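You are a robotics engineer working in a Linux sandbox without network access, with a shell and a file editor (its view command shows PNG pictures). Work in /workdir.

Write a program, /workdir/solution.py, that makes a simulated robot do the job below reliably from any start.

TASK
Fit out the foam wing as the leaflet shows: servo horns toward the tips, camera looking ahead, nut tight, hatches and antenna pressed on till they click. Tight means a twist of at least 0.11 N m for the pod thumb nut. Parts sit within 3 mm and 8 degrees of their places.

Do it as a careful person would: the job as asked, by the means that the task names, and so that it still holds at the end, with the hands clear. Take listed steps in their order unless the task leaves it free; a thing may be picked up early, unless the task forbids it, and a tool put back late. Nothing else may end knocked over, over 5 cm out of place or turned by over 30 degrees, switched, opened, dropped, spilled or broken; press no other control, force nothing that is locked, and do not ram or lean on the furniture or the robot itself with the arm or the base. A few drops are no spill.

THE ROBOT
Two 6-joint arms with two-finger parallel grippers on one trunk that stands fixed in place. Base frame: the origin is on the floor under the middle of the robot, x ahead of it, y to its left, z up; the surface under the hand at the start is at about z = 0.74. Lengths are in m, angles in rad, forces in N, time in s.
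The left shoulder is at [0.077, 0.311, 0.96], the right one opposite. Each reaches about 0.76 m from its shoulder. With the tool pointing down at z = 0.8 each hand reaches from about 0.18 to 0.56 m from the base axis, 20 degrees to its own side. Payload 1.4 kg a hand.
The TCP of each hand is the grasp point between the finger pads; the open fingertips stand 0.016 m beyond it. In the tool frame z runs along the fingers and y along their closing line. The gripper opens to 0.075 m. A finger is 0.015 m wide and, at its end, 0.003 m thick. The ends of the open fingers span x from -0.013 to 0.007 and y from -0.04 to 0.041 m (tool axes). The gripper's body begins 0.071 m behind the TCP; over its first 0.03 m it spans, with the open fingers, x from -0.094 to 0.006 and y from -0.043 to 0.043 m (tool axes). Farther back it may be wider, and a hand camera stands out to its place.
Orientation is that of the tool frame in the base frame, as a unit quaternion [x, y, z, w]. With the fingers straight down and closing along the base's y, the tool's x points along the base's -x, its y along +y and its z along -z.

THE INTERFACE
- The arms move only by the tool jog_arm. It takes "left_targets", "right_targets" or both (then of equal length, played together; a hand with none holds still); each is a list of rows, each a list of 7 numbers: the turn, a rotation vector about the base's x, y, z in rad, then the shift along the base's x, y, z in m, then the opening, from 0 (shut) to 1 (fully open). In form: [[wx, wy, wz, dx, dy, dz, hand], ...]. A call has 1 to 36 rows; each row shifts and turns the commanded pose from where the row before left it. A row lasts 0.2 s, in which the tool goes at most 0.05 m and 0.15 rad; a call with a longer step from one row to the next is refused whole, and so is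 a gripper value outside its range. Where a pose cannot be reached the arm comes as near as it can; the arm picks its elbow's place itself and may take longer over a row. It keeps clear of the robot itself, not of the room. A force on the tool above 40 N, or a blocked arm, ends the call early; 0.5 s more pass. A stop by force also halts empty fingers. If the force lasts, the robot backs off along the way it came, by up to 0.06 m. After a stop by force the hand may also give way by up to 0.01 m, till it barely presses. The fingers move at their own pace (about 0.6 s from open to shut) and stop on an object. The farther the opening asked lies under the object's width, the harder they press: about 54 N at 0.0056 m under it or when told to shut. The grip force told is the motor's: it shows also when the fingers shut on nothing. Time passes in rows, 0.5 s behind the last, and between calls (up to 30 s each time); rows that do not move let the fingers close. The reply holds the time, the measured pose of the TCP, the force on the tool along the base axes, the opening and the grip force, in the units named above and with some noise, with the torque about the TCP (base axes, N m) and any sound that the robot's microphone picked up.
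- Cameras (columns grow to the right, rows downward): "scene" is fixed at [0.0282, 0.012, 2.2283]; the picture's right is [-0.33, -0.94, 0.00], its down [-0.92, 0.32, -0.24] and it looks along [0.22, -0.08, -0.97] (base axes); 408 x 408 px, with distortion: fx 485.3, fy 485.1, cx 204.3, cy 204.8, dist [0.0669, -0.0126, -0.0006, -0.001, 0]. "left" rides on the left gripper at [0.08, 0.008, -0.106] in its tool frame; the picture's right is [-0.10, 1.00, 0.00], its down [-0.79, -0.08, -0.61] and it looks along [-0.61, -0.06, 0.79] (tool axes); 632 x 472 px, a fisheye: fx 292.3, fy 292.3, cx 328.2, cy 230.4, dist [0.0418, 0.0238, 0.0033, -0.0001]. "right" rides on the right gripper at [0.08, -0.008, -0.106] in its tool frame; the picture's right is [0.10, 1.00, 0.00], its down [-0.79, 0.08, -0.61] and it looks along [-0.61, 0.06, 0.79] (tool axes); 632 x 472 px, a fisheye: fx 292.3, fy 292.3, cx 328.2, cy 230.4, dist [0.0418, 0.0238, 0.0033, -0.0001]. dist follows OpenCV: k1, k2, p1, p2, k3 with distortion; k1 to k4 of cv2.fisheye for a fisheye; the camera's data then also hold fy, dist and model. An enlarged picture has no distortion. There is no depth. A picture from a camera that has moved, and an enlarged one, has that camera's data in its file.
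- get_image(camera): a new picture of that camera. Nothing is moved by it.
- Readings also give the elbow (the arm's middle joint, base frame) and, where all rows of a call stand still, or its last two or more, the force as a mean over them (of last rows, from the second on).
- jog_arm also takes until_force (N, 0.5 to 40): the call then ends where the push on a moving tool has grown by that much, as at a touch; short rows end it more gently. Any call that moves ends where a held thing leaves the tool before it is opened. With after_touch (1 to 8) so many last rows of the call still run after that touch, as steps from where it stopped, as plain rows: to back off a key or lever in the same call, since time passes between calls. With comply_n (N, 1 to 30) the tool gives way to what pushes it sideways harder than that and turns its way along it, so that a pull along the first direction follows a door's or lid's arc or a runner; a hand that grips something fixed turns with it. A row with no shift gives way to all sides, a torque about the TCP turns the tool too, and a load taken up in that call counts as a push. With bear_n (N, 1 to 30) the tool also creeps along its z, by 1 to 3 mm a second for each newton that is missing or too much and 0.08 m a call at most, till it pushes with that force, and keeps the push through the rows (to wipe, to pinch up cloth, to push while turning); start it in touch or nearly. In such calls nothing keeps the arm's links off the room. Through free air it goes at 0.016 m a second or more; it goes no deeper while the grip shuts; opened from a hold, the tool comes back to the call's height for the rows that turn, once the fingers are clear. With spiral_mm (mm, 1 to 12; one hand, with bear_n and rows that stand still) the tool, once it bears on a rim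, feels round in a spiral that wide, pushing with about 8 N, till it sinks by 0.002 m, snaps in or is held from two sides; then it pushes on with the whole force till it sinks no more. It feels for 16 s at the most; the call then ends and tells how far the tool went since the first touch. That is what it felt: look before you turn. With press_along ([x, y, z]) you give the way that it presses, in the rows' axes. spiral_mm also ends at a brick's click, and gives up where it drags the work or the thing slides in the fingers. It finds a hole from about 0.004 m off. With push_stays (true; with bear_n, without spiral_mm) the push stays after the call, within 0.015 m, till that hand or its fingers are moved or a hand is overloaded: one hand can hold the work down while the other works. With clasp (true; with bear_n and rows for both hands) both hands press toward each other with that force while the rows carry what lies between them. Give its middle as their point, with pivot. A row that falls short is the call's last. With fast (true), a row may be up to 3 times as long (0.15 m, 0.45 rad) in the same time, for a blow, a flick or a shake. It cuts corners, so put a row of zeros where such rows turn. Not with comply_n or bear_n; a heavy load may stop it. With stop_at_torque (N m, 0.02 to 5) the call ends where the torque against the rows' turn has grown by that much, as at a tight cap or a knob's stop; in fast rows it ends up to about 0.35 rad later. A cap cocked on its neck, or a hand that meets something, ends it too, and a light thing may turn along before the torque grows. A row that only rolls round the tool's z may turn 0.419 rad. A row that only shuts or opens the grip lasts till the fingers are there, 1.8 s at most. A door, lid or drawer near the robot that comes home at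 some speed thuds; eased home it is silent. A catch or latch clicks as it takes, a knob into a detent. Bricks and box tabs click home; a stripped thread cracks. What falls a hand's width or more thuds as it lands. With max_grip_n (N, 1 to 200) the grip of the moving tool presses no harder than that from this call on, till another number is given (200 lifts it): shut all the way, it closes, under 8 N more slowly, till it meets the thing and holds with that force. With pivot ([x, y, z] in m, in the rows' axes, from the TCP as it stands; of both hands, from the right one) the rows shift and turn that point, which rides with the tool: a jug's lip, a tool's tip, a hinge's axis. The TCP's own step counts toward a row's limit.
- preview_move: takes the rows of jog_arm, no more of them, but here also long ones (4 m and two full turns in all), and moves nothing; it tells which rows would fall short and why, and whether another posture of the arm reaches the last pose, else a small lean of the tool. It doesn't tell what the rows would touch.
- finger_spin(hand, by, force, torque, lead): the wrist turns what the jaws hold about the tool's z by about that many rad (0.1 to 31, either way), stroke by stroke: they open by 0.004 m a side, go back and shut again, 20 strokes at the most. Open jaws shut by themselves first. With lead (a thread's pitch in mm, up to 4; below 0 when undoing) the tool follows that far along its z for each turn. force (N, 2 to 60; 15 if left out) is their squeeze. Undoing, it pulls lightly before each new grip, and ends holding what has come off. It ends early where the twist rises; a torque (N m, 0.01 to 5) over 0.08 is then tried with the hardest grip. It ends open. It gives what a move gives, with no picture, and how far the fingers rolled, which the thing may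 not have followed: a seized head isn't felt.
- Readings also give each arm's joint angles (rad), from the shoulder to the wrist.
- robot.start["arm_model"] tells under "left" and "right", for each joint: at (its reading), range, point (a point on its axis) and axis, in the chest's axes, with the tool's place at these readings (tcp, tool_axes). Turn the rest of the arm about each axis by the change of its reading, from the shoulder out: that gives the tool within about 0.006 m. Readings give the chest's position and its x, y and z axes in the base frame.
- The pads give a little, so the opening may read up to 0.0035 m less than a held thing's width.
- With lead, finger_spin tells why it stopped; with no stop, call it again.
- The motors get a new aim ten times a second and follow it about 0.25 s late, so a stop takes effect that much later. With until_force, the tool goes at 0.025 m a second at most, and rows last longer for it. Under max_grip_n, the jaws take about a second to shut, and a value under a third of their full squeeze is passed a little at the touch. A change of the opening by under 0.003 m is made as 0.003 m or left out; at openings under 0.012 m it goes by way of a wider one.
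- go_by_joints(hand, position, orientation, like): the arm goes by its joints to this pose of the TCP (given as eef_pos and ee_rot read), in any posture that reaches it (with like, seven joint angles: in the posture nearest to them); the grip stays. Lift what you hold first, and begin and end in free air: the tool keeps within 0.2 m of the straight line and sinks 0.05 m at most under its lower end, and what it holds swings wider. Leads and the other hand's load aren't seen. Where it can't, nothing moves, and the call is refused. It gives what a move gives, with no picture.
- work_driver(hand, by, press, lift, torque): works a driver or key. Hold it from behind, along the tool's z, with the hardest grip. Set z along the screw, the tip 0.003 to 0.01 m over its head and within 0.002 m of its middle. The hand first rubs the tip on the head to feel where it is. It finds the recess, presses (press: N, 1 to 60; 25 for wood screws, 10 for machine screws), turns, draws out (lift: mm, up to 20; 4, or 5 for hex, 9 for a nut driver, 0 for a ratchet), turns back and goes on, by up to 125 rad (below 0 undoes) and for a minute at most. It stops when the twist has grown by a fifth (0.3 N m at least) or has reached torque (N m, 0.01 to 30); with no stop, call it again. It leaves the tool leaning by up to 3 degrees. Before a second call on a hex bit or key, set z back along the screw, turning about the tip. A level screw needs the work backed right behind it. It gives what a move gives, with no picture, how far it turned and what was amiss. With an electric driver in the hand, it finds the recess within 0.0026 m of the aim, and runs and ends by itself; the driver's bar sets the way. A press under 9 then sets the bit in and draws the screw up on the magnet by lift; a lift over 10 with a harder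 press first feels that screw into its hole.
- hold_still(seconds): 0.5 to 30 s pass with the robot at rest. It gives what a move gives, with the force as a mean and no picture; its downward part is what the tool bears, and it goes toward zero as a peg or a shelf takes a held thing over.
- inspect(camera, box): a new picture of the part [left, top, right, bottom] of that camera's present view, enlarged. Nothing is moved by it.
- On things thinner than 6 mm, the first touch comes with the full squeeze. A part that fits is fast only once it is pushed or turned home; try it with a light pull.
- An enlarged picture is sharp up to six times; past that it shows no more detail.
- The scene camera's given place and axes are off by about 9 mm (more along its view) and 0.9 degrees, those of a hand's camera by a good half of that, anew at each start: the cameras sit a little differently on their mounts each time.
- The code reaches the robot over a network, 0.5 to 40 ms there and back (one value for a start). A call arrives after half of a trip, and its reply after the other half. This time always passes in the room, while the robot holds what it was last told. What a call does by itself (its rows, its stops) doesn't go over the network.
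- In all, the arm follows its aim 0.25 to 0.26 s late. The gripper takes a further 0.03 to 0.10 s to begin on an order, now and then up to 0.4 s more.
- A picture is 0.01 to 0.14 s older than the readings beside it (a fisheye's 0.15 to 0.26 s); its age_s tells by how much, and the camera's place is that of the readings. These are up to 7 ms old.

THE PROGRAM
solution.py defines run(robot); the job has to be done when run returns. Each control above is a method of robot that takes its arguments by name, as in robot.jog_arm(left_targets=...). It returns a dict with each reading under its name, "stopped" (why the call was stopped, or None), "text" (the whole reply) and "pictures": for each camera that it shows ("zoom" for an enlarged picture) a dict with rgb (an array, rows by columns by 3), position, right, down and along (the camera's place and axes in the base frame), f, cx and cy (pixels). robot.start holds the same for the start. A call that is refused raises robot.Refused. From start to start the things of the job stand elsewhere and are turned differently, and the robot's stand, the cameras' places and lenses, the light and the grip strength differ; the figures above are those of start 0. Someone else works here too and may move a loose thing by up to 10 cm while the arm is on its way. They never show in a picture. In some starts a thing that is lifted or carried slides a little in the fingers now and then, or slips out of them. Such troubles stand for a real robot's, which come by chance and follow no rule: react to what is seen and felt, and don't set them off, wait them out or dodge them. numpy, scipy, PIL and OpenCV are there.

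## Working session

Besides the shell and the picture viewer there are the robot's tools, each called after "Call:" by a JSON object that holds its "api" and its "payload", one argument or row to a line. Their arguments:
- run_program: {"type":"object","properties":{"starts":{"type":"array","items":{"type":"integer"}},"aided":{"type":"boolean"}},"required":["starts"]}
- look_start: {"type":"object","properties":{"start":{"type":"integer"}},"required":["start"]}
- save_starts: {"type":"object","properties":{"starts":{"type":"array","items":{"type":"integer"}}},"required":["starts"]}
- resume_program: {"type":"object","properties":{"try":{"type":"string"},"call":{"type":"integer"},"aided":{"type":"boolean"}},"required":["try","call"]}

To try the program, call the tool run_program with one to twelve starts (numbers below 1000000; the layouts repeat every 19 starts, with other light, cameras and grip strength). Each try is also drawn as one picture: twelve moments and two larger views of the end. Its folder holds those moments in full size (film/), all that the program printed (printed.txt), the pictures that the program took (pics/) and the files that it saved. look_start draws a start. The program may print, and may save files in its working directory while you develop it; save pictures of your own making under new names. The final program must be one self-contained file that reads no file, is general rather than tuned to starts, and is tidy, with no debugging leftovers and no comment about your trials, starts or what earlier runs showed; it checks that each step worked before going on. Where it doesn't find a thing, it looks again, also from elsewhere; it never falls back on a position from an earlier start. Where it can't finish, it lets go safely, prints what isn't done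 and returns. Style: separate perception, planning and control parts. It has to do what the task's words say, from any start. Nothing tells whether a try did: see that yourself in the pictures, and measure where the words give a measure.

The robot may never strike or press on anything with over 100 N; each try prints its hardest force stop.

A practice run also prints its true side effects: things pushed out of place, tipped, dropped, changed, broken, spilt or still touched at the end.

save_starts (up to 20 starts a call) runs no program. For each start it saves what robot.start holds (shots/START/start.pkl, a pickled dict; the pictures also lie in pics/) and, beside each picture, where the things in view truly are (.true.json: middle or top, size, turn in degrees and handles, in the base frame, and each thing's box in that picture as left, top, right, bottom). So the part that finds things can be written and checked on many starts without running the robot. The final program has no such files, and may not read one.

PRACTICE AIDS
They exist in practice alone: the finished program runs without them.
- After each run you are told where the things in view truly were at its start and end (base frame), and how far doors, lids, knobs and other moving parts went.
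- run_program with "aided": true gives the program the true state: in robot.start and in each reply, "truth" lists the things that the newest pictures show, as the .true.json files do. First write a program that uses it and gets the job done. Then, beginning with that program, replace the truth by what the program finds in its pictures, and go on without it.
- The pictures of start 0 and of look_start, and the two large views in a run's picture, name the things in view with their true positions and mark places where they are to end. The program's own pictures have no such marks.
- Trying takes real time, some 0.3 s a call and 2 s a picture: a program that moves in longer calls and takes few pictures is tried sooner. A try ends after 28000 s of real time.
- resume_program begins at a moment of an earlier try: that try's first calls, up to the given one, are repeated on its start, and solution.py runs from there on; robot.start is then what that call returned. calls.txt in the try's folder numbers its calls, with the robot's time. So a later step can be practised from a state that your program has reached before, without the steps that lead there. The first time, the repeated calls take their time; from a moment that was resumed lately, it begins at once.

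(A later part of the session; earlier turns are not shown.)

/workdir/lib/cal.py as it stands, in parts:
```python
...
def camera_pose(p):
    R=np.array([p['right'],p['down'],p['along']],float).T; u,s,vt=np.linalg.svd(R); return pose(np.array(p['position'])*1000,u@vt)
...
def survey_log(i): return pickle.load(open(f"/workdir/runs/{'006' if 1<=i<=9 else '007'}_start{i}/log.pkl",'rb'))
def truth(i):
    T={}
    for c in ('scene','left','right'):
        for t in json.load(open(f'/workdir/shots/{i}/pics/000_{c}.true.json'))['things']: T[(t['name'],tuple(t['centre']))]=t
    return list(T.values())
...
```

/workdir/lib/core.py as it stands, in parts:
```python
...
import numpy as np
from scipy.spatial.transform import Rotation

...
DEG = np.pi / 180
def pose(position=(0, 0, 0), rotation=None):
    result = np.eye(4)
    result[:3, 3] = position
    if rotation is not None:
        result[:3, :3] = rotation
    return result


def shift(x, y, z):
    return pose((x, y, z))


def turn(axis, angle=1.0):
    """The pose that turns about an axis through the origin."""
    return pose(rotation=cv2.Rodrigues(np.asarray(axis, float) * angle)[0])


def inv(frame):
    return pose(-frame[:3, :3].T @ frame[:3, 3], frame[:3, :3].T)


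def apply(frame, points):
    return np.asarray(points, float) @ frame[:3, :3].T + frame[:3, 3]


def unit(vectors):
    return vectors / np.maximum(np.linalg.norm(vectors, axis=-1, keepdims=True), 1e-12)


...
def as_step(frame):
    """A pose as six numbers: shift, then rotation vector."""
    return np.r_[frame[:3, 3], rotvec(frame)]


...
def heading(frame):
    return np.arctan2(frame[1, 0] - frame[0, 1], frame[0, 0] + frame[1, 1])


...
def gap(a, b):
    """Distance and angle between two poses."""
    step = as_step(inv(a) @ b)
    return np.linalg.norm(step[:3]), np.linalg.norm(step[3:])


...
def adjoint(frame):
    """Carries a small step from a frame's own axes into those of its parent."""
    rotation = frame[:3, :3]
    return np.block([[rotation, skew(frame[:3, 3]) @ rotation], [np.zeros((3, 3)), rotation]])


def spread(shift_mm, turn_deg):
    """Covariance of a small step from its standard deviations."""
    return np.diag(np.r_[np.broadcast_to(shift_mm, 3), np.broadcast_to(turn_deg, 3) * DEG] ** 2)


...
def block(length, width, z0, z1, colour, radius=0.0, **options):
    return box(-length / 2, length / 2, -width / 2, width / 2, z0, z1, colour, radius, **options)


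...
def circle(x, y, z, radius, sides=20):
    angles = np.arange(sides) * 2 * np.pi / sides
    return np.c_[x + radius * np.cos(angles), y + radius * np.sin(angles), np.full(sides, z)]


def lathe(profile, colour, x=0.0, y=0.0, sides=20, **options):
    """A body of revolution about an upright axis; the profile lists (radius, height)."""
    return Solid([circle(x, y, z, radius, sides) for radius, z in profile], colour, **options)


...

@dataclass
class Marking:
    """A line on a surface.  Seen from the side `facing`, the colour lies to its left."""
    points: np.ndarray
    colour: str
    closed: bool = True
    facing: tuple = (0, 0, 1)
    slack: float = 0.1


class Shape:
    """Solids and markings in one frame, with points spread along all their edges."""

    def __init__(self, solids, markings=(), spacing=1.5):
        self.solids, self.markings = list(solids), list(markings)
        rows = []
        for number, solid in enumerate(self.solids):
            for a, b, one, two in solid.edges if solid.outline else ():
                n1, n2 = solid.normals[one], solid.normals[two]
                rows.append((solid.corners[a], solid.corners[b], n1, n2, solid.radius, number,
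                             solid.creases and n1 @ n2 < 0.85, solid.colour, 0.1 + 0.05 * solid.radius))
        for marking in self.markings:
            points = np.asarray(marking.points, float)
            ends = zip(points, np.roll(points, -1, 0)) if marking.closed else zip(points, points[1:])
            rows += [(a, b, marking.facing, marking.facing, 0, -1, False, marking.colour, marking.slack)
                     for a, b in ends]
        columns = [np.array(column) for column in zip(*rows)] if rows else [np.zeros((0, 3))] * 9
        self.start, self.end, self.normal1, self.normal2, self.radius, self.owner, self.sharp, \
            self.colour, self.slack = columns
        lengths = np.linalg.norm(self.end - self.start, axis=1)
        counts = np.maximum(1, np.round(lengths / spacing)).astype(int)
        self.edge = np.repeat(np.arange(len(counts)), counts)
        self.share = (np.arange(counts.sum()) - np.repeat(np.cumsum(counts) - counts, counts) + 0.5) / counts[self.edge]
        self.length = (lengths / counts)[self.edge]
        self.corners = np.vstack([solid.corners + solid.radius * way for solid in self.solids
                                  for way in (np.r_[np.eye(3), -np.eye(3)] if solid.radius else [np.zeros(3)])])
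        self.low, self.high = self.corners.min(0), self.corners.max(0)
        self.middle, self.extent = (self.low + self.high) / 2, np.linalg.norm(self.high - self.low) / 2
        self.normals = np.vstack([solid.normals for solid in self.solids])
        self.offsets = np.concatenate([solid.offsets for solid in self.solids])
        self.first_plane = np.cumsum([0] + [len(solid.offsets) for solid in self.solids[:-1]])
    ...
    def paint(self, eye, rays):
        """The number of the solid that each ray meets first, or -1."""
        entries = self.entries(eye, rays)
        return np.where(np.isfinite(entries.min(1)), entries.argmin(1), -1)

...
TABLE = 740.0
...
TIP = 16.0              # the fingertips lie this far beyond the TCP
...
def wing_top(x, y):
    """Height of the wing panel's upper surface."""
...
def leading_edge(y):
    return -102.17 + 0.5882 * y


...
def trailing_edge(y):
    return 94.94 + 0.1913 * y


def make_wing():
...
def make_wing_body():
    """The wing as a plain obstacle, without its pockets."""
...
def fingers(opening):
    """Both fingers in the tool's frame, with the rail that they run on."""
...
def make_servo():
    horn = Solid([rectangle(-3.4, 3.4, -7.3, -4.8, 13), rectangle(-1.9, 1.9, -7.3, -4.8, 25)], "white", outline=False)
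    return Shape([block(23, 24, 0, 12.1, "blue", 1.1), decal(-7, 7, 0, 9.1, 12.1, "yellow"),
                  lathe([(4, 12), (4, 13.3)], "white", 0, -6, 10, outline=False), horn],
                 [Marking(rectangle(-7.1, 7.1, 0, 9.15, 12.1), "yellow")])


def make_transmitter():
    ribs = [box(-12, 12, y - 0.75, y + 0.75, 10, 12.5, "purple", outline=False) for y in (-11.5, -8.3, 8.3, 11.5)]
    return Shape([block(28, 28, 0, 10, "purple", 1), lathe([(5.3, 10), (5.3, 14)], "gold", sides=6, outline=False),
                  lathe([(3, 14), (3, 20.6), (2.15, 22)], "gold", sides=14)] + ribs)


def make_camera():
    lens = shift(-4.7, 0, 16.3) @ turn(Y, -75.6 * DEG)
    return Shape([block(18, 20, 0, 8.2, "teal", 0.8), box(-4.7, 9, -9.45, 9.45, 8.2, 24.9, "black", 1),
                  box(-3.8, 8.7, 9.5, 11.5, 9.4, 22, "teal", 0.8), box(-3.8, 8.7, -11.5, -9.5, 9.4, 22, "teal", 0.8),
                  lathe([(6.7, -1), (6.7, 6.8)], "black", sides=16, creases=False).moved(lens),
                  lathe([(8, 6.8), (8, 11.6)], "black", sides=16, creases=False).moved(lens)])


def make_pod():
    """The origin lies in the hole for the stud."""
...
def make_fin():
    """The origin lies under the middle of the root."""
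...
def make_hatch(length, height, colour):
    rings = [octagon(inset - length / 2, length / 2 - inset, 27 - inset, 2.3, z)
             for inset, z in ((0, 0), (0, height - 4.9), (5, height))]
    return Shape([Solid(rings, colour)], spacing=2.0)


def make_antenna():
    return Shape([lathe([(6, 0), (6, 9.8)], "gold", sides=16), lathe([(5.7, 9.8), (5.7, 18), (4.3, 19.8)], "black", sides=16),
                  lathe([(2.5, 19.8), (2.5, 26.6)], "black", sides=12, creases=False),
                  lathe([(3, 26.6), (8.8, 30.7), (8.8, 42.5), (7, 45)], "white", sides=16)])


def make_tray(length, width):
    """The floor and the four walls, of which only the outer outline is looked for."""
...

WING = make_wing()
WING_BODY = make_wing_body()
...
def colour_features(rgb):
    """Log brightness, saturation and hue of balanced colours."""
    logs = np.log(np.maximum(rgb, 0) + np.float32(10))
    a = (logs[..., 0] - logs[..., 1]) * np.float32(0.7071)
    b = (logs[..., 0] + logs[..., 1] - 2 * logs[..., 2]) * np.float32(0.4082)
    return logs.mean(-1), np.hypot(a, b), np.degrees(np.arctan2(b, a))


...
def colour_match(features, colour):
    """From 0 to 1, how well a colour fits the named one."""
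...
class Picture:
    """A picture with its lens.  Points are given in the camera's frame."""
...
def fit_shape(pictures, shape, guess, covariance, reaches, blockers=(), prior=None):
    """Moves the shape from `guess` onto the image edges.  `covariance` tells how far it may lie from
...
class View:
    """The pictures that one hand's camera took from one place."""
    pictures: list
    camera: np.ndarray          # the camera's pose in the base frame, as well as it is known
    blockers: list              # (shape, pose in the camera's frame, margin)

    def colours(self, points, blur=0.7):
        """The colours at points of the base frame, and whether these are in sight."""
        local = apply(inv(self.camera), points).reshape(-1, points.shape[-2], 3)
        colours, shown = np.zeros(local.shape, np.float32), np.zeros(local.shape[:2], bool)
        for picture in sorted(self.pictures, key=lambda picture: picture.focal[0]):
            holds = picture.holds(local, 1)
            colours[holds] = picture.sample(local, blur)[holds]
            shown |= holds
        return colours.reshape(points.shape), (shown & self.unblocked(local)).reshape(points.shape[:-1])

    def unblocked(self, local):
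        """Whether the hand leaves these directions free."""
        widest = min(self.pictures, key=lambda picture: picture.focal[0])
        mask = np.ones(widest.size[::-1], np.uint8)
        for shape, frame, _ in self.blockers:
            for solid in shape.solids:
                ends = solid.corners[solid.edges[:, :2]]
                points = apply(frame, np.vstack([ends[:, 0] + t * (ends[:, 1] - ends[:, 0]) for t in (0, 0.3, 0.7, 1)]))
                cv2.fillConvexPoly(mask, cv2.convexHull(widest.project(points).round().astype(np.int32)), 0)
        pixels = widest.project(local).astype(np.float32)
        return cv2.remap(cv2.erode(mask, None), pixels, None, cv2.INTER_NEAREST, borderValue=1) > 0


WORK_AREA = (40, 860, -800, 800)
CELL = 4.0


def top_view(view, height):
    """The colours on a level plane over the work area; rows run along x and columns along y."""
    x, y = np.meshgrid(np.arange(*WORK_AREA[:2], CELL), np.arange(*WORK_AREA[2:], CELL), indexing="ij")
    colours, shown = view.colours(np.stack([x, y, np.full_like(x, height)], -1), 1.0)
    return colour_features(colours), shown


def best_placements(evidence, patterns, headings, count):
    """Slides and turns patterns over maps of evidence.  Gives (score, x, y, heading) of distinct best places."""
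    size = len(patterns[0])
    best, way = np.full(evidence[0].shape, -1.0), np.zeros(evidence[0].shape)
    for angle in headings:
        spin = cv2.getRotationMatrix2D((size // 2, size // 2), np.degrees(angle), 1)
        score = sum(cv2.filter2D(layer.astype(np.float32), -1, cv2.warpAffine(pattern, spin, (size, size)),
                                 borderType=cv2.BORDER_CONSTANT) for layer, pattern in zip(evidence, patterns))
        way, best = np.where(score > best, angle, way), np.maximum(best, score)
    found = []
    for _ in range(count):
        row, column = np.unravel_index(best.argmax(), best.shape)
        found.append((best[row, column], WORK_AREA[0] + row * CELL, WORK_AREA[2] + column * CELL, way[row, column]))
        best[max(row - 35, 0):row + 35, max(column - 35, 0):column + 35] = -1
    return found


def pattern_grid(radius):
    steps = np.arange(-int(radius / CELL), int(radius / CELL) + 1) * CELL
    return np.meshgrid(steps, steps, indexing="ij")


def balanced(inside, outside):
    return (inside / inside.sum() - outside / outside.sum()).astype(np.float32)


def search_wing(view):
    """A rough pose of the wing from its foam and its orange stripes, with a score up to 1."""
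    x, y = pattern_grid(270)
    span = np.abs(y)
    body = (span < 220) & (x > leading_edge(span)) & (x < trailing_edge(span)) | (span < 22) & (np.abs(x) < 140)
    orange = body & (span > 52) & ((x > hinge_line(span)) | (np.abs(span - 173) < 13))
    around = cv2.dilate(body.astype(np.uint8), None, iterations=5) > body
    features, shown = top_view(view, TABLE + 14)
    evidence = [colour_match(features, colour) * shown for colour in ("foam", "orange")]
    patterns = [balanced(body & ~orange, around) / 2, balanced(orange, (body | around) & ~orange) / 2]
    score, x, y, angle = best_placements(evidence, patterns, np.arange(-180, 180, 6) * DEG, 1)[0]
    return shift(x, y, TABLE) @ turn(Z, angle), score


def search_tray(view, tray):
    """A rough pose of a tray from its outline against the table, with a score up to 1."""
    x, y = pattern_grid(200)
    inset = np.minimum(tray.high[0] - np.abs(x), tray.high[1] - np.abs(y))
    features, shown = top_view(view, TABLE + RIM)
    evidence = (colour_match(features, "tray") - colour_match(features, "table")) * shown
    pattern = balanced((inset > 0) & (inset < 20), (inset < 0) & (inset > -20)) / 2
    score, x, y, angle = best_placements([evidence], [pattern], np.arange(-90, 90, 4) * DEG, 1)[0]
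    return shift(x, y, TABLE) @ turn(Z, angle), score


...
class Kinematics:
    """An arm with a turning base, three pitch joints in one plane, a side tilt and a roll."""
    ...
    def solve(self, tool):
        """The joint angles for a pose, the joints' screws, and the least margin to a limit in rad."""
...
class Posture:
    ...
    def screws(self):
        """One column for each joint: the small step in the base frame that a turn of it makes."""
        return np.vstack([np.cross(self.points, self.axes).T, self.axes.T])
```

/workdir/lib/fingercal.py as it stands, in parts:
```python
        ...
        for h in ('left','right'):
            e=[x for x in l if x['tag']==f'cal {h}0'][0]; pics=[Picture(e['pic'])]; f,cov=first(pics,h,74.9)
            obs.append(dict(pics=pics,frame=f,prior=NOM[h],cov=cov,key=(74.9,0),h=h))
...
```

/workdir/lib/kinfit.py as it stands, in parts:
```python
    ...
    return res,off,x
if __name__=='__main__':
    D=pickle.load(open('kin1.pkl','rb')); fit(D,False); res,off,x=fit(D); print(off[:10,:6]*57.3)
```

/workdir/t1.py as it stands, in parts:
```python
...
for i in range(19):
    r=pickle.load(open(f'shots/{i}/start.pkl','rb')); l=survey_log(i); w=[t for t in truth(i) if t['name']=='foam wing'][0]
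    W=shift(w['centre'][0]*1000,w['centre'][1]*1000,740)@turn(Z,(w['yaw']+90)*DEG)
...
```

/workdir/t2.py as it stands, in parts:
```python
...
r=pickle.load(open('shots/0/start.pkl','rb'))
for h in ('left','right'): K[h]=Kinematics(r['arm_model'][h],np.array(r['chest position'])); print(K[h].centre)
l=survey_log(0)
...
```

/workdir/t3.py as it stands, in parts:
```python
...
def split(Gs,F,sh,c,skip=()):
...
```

```bash
cd /workdir; source env.sh
python3 - <<'E'
s=open('src/c_catalogue.py').read()
s=s[:s.index('WING = make_wing()')]+'''@dataclass
class Grip:
    """Two opposite faces to hold a part by, given by the box between them."""
    axis: int               # the fingers close along this axis of the part
    low: tuple
    high: tuple


class Kind:
    """A kind of part.  It looks the same after a turn of 360 / `turns` degrees about z."""

    def __init__(self, shape, colour, turns, grips, lettering=None):
        self.shape, self.colour, self.turns, self.grips, self.lettering = shape, colour, turns, grips, lettering
        self.symmetries = [turn(Z, 2 * np.pi * step / turns) for step in range(turns)]
        hull = ConvexHull(shape.corners).equations
        volumes = [np.prod(np.ptp(solid.corners, axis=0) + 2 * solid.radius) for solid in shape.solids]
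        self.centre = np.average([solid.corners.mean(0) for solid in shape.solids], 0, volumes)
        heights = -(hull @ np.r_[self.centre, 1])
        self.rests = [-Z]       # the directions of the part that can point down
        for number in np.argsort(heights):
            down = hull[number, :3]
            stands = (hull @ np.r_[self.centre + heights[number] * down, 1]).max() < 1e-6
            if stands and all(apply(symmetry, down) @ rest < 0.68 for rest in self.rests for symmetry in self.symmetries):
                self.rests.append(down)

    def resting(self, down, angle, x, y, floor):
        """The pose with `down` pointing down, turned by an angle, and with its centre above (x, y)."""
        axis = np.cross(down, -Z)
        frame = turn(Z, angle) @ turn(unit(axis) if axis @ axis > 1e-9 else Y, math.acos(np.clip(-down[2], -1, 1)))
        centre = apply(frame, self.centre)
        return shift(x - centre[0], y - centre[1], floor - apply(frame, self.shape.corners)[:, 2].min()) @ frame


def box_grips(length, width, height, inset):
    """All three pairs of faces of a block whose edges are rounded by `inset`."""
    low, high = np.array([-length / 2, -width / 2, 0]), np.array([length / 2, width / 2, height])
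    return [Grip(axis, low + inset * (1 - way), high - inset * (1 - way)) for axis, way in enumerate(np.eye(3))]


def plain_kind(length, width, height, colour, radius, lettering):
    return Kind(Shape([block(length, width, 0, height, colour, radius)]), colour, 2,
                box_grips(length, width, height, radius), lettering)


WING = make_wing()
WING_BODY = make_wing_body()
TRAYS = {"gear tray": make_tray(298, 185), "hatch tray": make_tray(298, 175)}
KINDS = {
    "spar": Kind(Shape([block(5, 220, 0, 12, "black", 0.8)], spacing=2.5), "black", 2, box_grips(5, 220, 12, 0.8)),
    "servo": Kind(make_servo(), "blue", 1, box_grips(23, 24, 12.1, 1)),
    "battery": plain_kind(70, 34, 24, "yellow", 2.5, (22, 3.5)),
    "autopilot": plain_kind(26, 36, 16, "green", 0.9, (4.5, 11)),
    "receiver": plain_kind(14, 28, 15, "white", 0.8, (3, 5)),
    "motor driver": plain_kind(15, 36, 15, "red", 3.1, (2, 11)),
    "transmitter": Kind(make_transmitter(), "purple", 4, box_grips(28, 28, 10, 1)),
    "satellite": Kind(Shape([block(24, 24, 0, 13, "black", 1), block(18.1, 18.1, 12, 17, "tan", 0.4)]), "black", 4,
                      box_grips(24, 24, 13, 1)),
    "pod": Kind(make_pod(), "crimson", 1, [Grip(1, (29, -10.9, 4), (32.5, 10.9, 29))]),
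    "nut": Kind(Shape([lathe([(9.3, 0), (9.3, 10)], "teal"), lathe([(2.2, 9), (2.2, 10.05)], "black", sides=8, outline=False)],
                      [Marking(circle(0, 0, 10, 2.25, 10), "hollow")], 1.2), "teal", 24, [Grip(1, (-1, -9.3, 0), (1, 9.3, 10))]),
    "tail hatch": Kind(make_hatch(64, 16, "black"), "black", 2, [Grip(1, (-29, -27, 0), (29, 27, 11))]),
    "nose hatch": Kind(make_hatch(114, 19, "orange"), "orange", 2, [Grip(1, (-54, -27, 0), (54, 27, 14))]),
    "antenna": Kind(make_antenna(), "gold", 24, [Grip(1, (-1, -8.8, 31), (1, 8.8, 42.5))]),
    "camera": Kind(make_camera(), "teal", 1, [Grip(1, (-3, -11.5, 10), (8, 11.5, 21.2))]),
    "fin": Kind(make_fin(), "orange", 1, [Grip(1, (10, -2, 25), (30, 2, 68))]),
}


'''
open('src/c_catalogue.py','w').write(s)
s=open('src/a_base.py').read()
s=s.replace("from scipy.spatial.transform","from scipy.spatial import ConvexHull\nfrom scipy.spatial.transform")
open('src/a_base.py','w').write(s)
s=open('src/e_search.py').read()
s=s.replace('''    blockers: list              # (shape, pose in the camera's frame, margin)
''','''    blockers: list              # the hand and its load, as (shape, pose in the camera's frame, margin)
''')
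a=s.index('    def unblocked'); b=s.index('WORK_AREA =')
s=s[:a]+'''    @functools.cached_property
    def free(self):
        """A map over the directions of sight: 1 where the hand leaves the view free."""
        mask = np.ones((640, 640), np.uint8)
        for shape, frame, _ in self.blockers:
            for solid in shape.solids:
                ends = solid.corners[solid.edges[:, :2]]
                points = np.vstack([ends[:, 0] + t * (ends[:, 1] - ends[:, 0]) for t in (0, 0.3, 0.7, 1)])
                cv2.fillConvexPoly(mask, cv2.convexHull(sight_map(apply(frame, points)).round().astype(np.int32)), 0)
        return cv2.erode(mask, None)

    def unblocked(self, local):
        return cv2.remap(self.free, sight_map(local), None, cv2.INTER_NEAREST) > 0

    def fit(self, shape, frame, covariance, reaches, blockers=(), prior=None):
        """Like fit_shape, with all poses in the base frame."""
        back = inv(self.camera)
        blockers = self.blockers + [(other, back @ place, margin) for other, place, margin in blockers]
        fit = fit_shape(self.pictures, shape, back @ frame, covariance, reaches, blockers,
                        None if prior is None else back @ prior)
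        fit.frame = self.camera @ fit.frame
        return fit


def sight_map(points):
    rays = unit(points)
    return (320 + 420 * rays[..., :2] / (1 + rays[..., 2:])).astype(np.float32)


'''+s[b:]
s=s.replace('''CELL = 4.0


def top_view(view, height):''','''CELL = 5.0


def top_view(view, height, cell=CELL):''').replace("np.arange(*WORK_AREA[:2], CELL), np.arange(*WORK_AREA[2:], CELL)","np.arange(*WORK_AREA[:2], cell), np.arange(*WORK_AREA[2:], cell)")
a=s.index('def best_placements'); b=s.index('def pattern_grid')
s=s[:a]+'''def best_placement(evidence, patterns, headings):
    """Slides and turns patterns over maps of evidence; gives the best pose on the table and its score."""
    size, best = len(patterns[0]), (np.eye(4), -1.0)
    for angle in headings:
        spin = cv2.getRotationMatrix2D((size // 2, size // 2), np.degrees(angle), 1)
        score = sum(cv2.filter2D(layer.astype(np.float32), -1, cv2.warpAffine(pattern, spin, (size, size)),
                                 borderType=cv2.BORDER_CONSTANT) for layer, pattern in zip(evidence, patterns))
        row, column = np.unravel_index(score.argmax(), score.shape)
        if score[row, column] > best[1]:
            best = shift(WORK_AREA[0] + row * CELL, WORK_AREA[2] + column * CELL, TABLE) @ turn(Z, angle), score[row, column]
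    return best


'''+s[b:]
s=s.replace('''    score, x, y, angle = best_placements(evidence, patterns, np.arange(-180, 180, 6) * DEG, 1)[0]
    return shift(x, y, TABLE) @ turn(Z, angle), score''','''    return best_placement(evidence, patterns, np.arange(-180, 180, 7.5) * DEG)''').replace('''    score, x, y, angle = best_placements([evidence], [pattern], np.arange(-90, 90, 4) * DEG, 1)[0]
    return shift(x, y, TABLE) @ turn(Z, angle), score''','''    return best_placement([evidence], [pattern], np.arange(-90, 90, 5) * DEG)''').replace("iterations=5","iterations=4")
s+='''def colour_spots(top, cell, kind, count):
    """Places (x, y) in a top view that have about as much of a kind's colour as that part would show."""
    features, shown = top
    match = (colour_match(features, kind.colour) * shown).astype(np.float32)
    coloured = np.vstack([solid.corners for solid in kind.shape.solids if solid.colour == kind.colour])
    size = np.sort(np.ptp(coloured, axis=0) + 2)
    radius = max(0.3 * size[1], 3) / cell
    strength = cv2.GaussianBlur(match, (0, 0), radius) - cv2.GaussianBlur(match, (0, 0), 3 * radius)
    if size[2] > 5 * size[1]:
        strength = cv2.GaussianBlur(np.maximum(strength, 0), (0, 0), size[2] / 5 / cell) * 8
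    peaks = np.argwhere((strength > 0.06) & (strength >= cv2.dilate(strength, None, iterations=int(2 * radius) + 1)))
    peaks = peaks[np.argsort(-strength[tuple(peaks.T)])[:count]]
    return peaks * cell + (WORK_AREA[0], WORK_AREA[2])


class Patch:
    """A small picture around a line of sight, in which a part's silhouette is tried in many poses."""

    def __init__(self, view, kind, point, slack):
        self.kind, self.eye = kind, view.camera[:3, 3]
        radius = np.linalg.norm(kind.shape.corners - kind.centre, axis=1).max()
        self.cell = min(radius / 13, 2.5)
        self.half, self.slack = int(1.12 * radius / self.cell) + 3, int(slack / self.cell) + 1
        self.across = unit(np.cross(point - self.eye, view.camera[:3, 1]))
        self.upward = unit(np.cross(point - self.eye, self.across))
        steps = np.arange(-self.half - self.slack, self.half + self.slack + 1) * self.cell
        self.points = point + steps[:, None, None] * self.upward + steps[:, None] * self.across
        colours, shown = view.colours(self.points, 1.0)
        features = colour_features(colours)
        self.colours = np.array([solid.colour for solid in kind.shape.solids] + [""])
        self.matches = {colour: (colour_match(features, colour) * shown).astype(np.float32) for colour in self.colours[:-1]}
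        self.hidden = (~shown).astype(np.float32)
        self.rays = unit(self.points[self.slack:-self.slack, self.slack:-self.slack] - self.eye)

    def scores(self, frame):
        """For each shift of the silhouette, how well the colours in it fit and those around it do not."""
        back = inv(frame)
        rays = self.rays.reshape(-1, 3) @ back[:3, :3].T
        painted = self.colours[self.kind.shape.paint(apply(back, self.eye), rays)].reshape(self.rays.shape[:2])
        inside = (painted != "").astype(np.uint8)
        near = cv2.dilate(inside, None)
        total, weights = 0, 1e-6
        for colour, match in self.matches.items():
            mine = (painted == colour).astype(np.uint8)
            around = cv2.dilate(mine, None, iterations=3) > np.where(inside, cv2.dilate(mine, None), near)
            if mine.sum() > 2 and around.any():
                weight = math.sqrt(mine.sum())
                total = total + weight * cv2.matchTemplate(match, balanced(mine, around), cv2.TM_CCORR)
                weights += weight
        return total / weights + np.zeros((2 * self.slack + 1,) * 2)

    def best_shift(self, frame):
        """The best score, and the pose slid along the table to where it is reached."""
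        scores = self.scores(frame)
        row, column = np.unravel_index(scores.argmax(), scores.shape)
        centre = apply(frame, self.kind.centre)
        ray = centre + self.cell * ((row - self.slack) * self.upward + (column - self.slack) * self.across) - self.eye
        return scores[row, column], shift(*(self.eye + ray * (centre[2] - self.eye[2]) / ray[2] - centre)) @ frame


def colour_score(view, kind, frame):
    return Patch(view, kind, apply(frame, kind.centre), 0).scores(frame).max()


def poses_near(view, kind, point, floor, rests, slack):
    """Resting poses of a part near a line of sight, best first, each with its colour score."""
    eye, found = view.camera[:3, 3], []
    for down in rests:
        height = apply(kind.resting(down, 0, 0, 0, floor), kind.centre)[2]
        centre = eye + (point - eye) * (height - eye[2]) / (point[2] - eye[2])
        patch = Patch(view, kind, centre, slack)
        period = 2 * np.pi / (kind.turns if abs(down[2]) > 0.99 else 1)
        angles = np.linspace(0, period, math.ceil(period * patch.half / 4.5), endpoint=False)
        tried = [patch.best_shift(kind.resting(down, angle, *centre[:2], floor)) for angle in angles]
        found += [this for number, this in enumerate(tried)
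                  if this[0] >= max(tried[number - 1][0], tried[(number + 1) % len(tried)][0])]
    return sorted(found, key=lambda entry: -entry[0])


'''
open('src/e_search.py','w').write(s)
E
cat > src/f_calibration.py <<'E'
# ======================================================================================
# Perception: where the hands, the wing and the trays truly are
# ======================================================================================

HANDS = ("left", "right")
WANDER = spread(1.0, 0.2)       # the part of a tool's error that no joint offset explains


class Calibration:
    """A Kalman filter over each arm's joint offsets, the lean of its camera and the wander of its
    tool, and over the places of the things that lie flat on the table."""

    def __init__(self, kinematics, mounts, things):
        self.kinematics, self.mounts = kinematics, mounts      # a mount is the camera's pose in the tool's frame
        self.slot = {hand: 15 * number for number, hand in enumerate(HANDS)}
        self.slot.update({name: 30 + 3 * number for number, name in enumerate(things)})
        self.state = np.zeros(30 + 3 * len(things))
        arm = np.r_[(np.array([1.0, 1.3, 1.6, 2.2, 1.6, 2.7, 0.25, 0.25, 0.25]) * DEG) ** 2, np.diag(WANDER)]
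        self.covariance = np.diag(np.r_[arm, arm, np.zeros(3 * len(things))])
        self.known, self.last_read = set(), {}

    def tool(self, hand, read):
        """The true pose of a tool that is read at `read`."""
        offsets, _, wander = np.split(self.state[self.slot[hand]:][:15], (6, 9))
        posture, result = self.kinematics[hand].solve(read), read
        for point, axis, offset in list(zip(posture.points, posture.axes, offsets))[::-1]:
            result = shift(*point) @ turn(axis, offset) @ shift(*-point) @ result
        return pose(result[:3, 3] + wander[:3], (turn(wander[3:]) @ result)[:3, :3])

    def reading(self, hand, tool):
        """The reading at which a tool truly has this pose."""
        read = tool
        for _ in range(4):
            read = read @ inv(self.tool(hand, read)) @ tool
        return read

    def mount(self, hand):
        return shift(0, 0, TIP) @ turn(self.state[self.slot[hand] + 6:][:3]) @ shift(0, 0, -TIP) @ self.mounts[hand]

    def camera(self, hand, read):
        return self.tool(hand, read) @ self.mount(hand)

    def place(self, name):
        x, y, angle = self.state[self.slot[name]:][:3]
        return shift(x, y, TABLE) @ turn(Z, angle)

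    def put(self, name, frame):
        """Takes a rough pose for a thing and forgets what was known of it."""
        span = slice(self.slot[name], self.slot[name] + 3)
        self.state[span] = (*frame[:2, 3], heading(frame))
        self.covariance[span], self.covariance[:, span] = 0, 0
        self.loosen(name, 30, 8)
        self.known.add(name)

    def loosen(self, name, millimetres, degrees):
        span = slice(self.slot[name], self.slot[name] + 3)
        self.covariance[span, span] += np.diag([millimetres, millimetres, degrees * DEG]) ** 2

    def travel(self, hand, read):
        """The farther a tool goes, the less is left of its former wander."""
        distance, angle = gap(self.last_read.get(hand, read), read)
        self.last_read[hand], kept = read, 0.9 * math.exp(-distance / 150 - angle)
        span = slice(self.slot[hand] + 9, self.slot[hand] + 15)
        self.state[span] *= kept
        self.covariance[span] *= kept
        self.covariance[:, span] *= kept
        self.covariance[span, span] += (1 - kept ** 2) * WANDER

    def sensitivity(self, hand, read, frame, name=None):
        """How the state moves the pose in which a thing at `frame` is seen, in that thing's axes."""
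        rows = np.zeros((6, len(self.state)))
        rows[:, self.slot[hand]:self.slot[hand] + 15] = -adjoint(inv(frame)) @ np.hstack([
            self.kinematics[hand].solve(read).screws(), adjoint(read @ shift(0, 0, TIP))[:, 3:], adjoint(shift(*read[:3, 3]))])
        if name:
            rows[:, self.slot[name]:self.slot[name] + 3] = adjoint(inv(pose(rotation=frame[:3, :3])))[:, (0, 1, 5)]
        return rows

    def doubt(self, hand, read, frame, name=None):
        rows = self.sensitivity(hand, read, frame, name)
        return rows @ self.covariance @ rows.T

    def learn(self, hand, read, name, seen, information):
        """Takes in that a thing was seen at the pose `seen` in the camera's frame."""
        noise = np.linalg.inv(information + np.linalg.inv(spread(100, 30))) + spread(0.05, 0.02)
        before = self.state.copy()
        for _ in range(3):
            rows = self.sensitivity(hand, read, self.place(name), name)
            miss = as_step(inv(self.place(name)) @ self.camera(hand, read) @ seen)
            gain = self.covariance @ rows.T @ np.linalg.inv(rows @ self.covariance @ rows.T + noise)
            self.state = before + gain @ (miss + rows @ (self.state - before))
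        self.covariance -= gain @ rows @ self.covariance
        self.covariance = (self.covariance + self.covariance.T) / 2


def fit_mount(pictures, nominal, opening):
    """The camera's true pose in the tool's frame, from where the fingers show in its pictures."""
    covariance = adjoint(nominal) @ spread((3, 3.5, 7), 0.3) @ adjoint(nominal).T
    tries = [fit_shape(pictures, fingers(opening), shift(*offset) @ inv(nominal), covariance, (5, 3, 1.5, 1), prior=inv(nominal))
             for offset in [(0, 0, 0), (0, 0, 9), (0, 0, -9), (5, 0, 0), (-5, 0, 0), (0, 6, 0), (0, -6, 0)]]
    best = max(tries, key=lambda fit: fit.support)
    return inv(best.frame), best.support


def foam_balance(view, wing):
    """Gains for red, green and blue that make the wing's foam a neutral, light grey."""
    x, y = np.meshgrid(np.linspace(0.15, 0.65, 12), np.linspace(-150, 150, 40))
    x = leading_edge(np.abs(y)) * (1 - x) + trailing_edge(np.abs(y)) * x
    colours, shown = view.colours(apply(wing, np.stack([x, y, wing_top(x, y)], -1)))
    foam = np.median(colours[shown], 0)
    return foam.mean() / foam * (165 / foam.mean()) ** 0.7


E
python3 build.py; cat > lib/surveycal.py <<'E'
from cal import *
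import time
def calibrated(i,verbose=False):
    r=pickle.load(open(f'/workdir/shots/{i}/start.pkl','rb')); l=survey_log(i); _,NOM,M=pickle.load(open('/workdir/fingercal.pkl','rb'))
    C=Calibration({h:Kinematics(r['arm_model'][h],np.array(r['chest position'])) for h in HANDS},{h:inv(M[2*i+k][1]) for k,h in enumerate(HANDS)},['wing',*TRAYS]); bal={h:(1,1,1) for h in HANDS}; V={}
    def view(h,tag):
        es=[x for x in l if x['tag'] in(tag,tag+' z')]; read=camera_pose(es[0]['pic'])@NOM[h]; C.travel(h,read)
        return View([Picture(e['pic'],bal[h]) for e in es],C.camera(h,read),[(fingers(75),inv(C.mounts[h]),1)]),read
    def reg(h,v,read,name,shape):
        if name not in C.known: C.put(name,(search_wing(v) if name=='wing' else search_tray(v,shape))[0])
        g=C.place(name); cov=C.doubt(h,read,g,name)
        f=v.fit(shape,g,4*cov+spread(1,0.3),(12,6,3,1.5))
        if f.support<0.7 and name=='wing': f=v.fit(shape,search_wing(v)[0],spread(10,3),(12,6,3,1.5))
        inn=as_step(inv(g)@f.frame)*[1,1,1,57.3,57.3,57.3]
        if f.support>0.5: C.learn(h,read,name,inv(v.camera)@f.frame,f.information); v.camera=C.camera(h,read)
        if verbose: print(i,h,name,round(f.support,2),inn)
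    for h in HANDS:
        for tag in (f'survey {h}2',f'cal {h}0',f'cal {h}1'):
            v,read=view(h,tag); reg(h,v,read,'wing',WING)
            if 'survey' in tag: bal[h]=foam_balance(v,C.place('wing'))
    for h,t in zip(HANDS,TRAYS):
        for k in (0,1):
            v,read=view(h,f'survey {h}{k}'); reg(h,v,read,t,TRAYS[t][0]); V[h,k]=v
    return C,V
if __name__=='__main__':
    for i in range(int(sys.argv[1]),19,2):
        C,V=calibrated(i,i in(1,10)); w=[t for t in truth(i) if t['name']=='foam wing'][0]
        print(i,C.place('wing')[:2,3]-np.array(w['centre'][:2])*1000,round(heading(C.place('wing'))/DEG-w['yaw']-90,1))
        for v in V.values():
            for p in v.pictures: p.blurred={}; p.rgb=np.clip(p.rgb,0,255).astype(np.uint8)
        pickle.dump((C,V),open(f'/workdir/v/survey{i}.pkl','wb'))
E
python3 -c "
from core import *
for k,v in KINDS.items(): print(k,np.round(v.rests,2).tolist())"
(python3 lib/surveycal.py 1 > h.txt 2>&1 &); time python3 lib/surveycal.py 0; sleep 3; cat h.txt
```

```text
spar [[-0.0, -0.0, -1.0], [1.0, -0.0, 0.0], [0.0, 0.0, 1.0], [-0.0, 1.0, -0.0]]
servo [[-0.0, -0.0, -1.0], [-0.0, 0.63, 0.77], [1.0, 0.0, 0.0], [-1.0, 0.0, -0.0], [-0.0, -1.0, -0.0], [-0.0, 1.0, -0.0]]
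battery [[-0.0, -0.0, -1.0], [-0.0, -0.0, 1.0], [0.0, 1.0, 0.0], [1.0, -0.0, 0.0]]
autopilot [[-0.0, -0.0, -1.0], [0.0, 0.0, 1.0], [1.0, -0.0, -0.0], [-0.0, 1.0, -0.0]]
receiver [[-0.0, -0.0, -1.0], [1.0, -0.0, 0.0], [0.0, 0.0, 1.0], [0.0, -1.0, 0.0]]
motor driver [[-0.0, -0.0, -1.0], [1.0, -0.0, 0.0], [0.0, 0.0, 1.0], [-0.0, 1.0, -0.0]]
transmitter [[-0.0, -0.0, -1.0], [0.69, 0.0, 0.72], [-0.71, 0.71, -0.0]]
satellite [[-0.0, -0.0, -1.0], [-0.0, 0.0, 1.0], [-1.0, -0.0, 0.0]]
pod [[-0.0, -0.0, -1.0], [-0.55, 0.0, 0.84]]
nut [[-0.0, -0.0, -1.0], [-0.0, 0.0, 1.0], [-0.99, 0.16, -0.0]]
tail hatch [[-0.0, -0.0, -1.0], [-0.0, 0.0, 1.0], [-0.0, -1.0, -0.0], [-1.0, 0.0, 0.0]]
nose hatch [[-0.0, -0.0, -1.0], [-0.0, 0.0, 1.0], [-0.0, -1.0, -0.0], [1.0, -0.0, -0.0]]
antenna [[-0.0, -0.0, -1.0], [0.98, -0.19, -0.09], [0.0, -0.0, 1.0]]
camera [[-0.0, -0.0, -1.0], [-0.26, -0.97, 0.0], [-0.26, 0.97, -0.0], [0.09, -0.0, 1.0], [1.0, -0.0, -0.0], [-0.77, 0.0, -0.64], [-0.97, -0.0, 0.25], [0.63, -0.63, 0.45], [0.63, 0.63, 0.45]]
fin [[-0.0, -0.0, -1.0], [-0.0, -1.0, -0.0], [0.0, 1.0, -0.0], [-0.78, -0.0, 0.63], [0.98, -0.0, -0.18]]
0 [-2.57 -2.64] -0.9
2 [-3.19 -2.64] -0.2
4 [ 6.63 -9.07] -1.3
6 [  6.16 -12.41] -1.6
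8 [ 4.85 10.48] 1.5
10 left wing 0.76 [ 1.16  3.56 15.34 -5.34  0.21 -1.34]
10 left wing 0.72 [-5.07 -0.85 -0.76 -0.18  0.31  0.13]
10 left wing 0.77 [ 2.22  2.84 -1.56 -0.06 -0.31  0.01]
10 right wing 0.77 [10.78 -7.14 -0.77 -0.05 -0.12  0.32]
10 right wing 0.74 [-2.6   1.79  2.08  0.59  0.23  0.02]
10 right wing 0.76 [ 0.25 -0.43 -0.78 -0.15  0.21 -0.05]
10 left gear tray 0.73 [ 2.22 -0.13 -2.22  0.05  1.21 -2.54]
10 left gear tray 0.71 [ 3.36  1.34 -3.84 -0.11  0.68 -0.  ]
10 right hatch tray 0.74 [ 1.34 -4.37  5.49  0.36  3.03 -1.92]
10 right hatch tray 0.85 [-11.54   0.79   3.89  -0.56  -1.43  -0.37]
10 [-6.11  4.61] 1.1
12 [-11.12  -7.4 ] -1.6
14 [-4.18  0.47] 1.0
16 [ 4.44 10.38] 2.1
18 [-3.61  1.52] 0.9
1 left wing 0.78 [ 1.97  3.66 10.47 -2.76 -2.74  1.23]
1 left wing 0.77 [-4.   -3.66  2.    0.01  0.11 -0.1 ]
1 left wing 0.78 [-7.44 -8.37  1.5  -0.15  0.03 -0.09]
1 right wing 0.79 [16.81  3.38  0.01 -0.5  -0.59  1.86]
1 right wing 0.78 [ 1.01  3.23  0.9   0.13 -0.26  0.09]
1 right wing 0.8 [ 0.03  2.23 -0.06  0.12 -0.08  0.03]
1 left gear tray 0.8 [ 5.78  1.84 -3.21  0.35  0.72  2.95]
1 left gear tray 0.78 [-1.28  1.71 -4.14  0.36  0.11  0.11]
1 right hatch tray 0.74 [ 1.48 -3.27  6.53 -0.01  4.01 -2.24]
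1 right hatch tray 0.64 [-7.58 -0.7   5.82 -0.24  1.14 -0.11]
1 [-12.78  -0.61] -0.1
3 [0.2  3.86] 0.8
5 [-1.4  -4.96] -0.4
7 [-7.41 -1.09] -0.1
9 [-14.34  -4.05] -0.3
11 [-1.55 -6.83] -1.6
13 [-13.16 -10.98] -1.6
15 [-6.74 -6.02] -1.3
17 [13.2   2.54] 0.1
real	1m26.226s
user	1m16.545s
sys	0m6.372s
```

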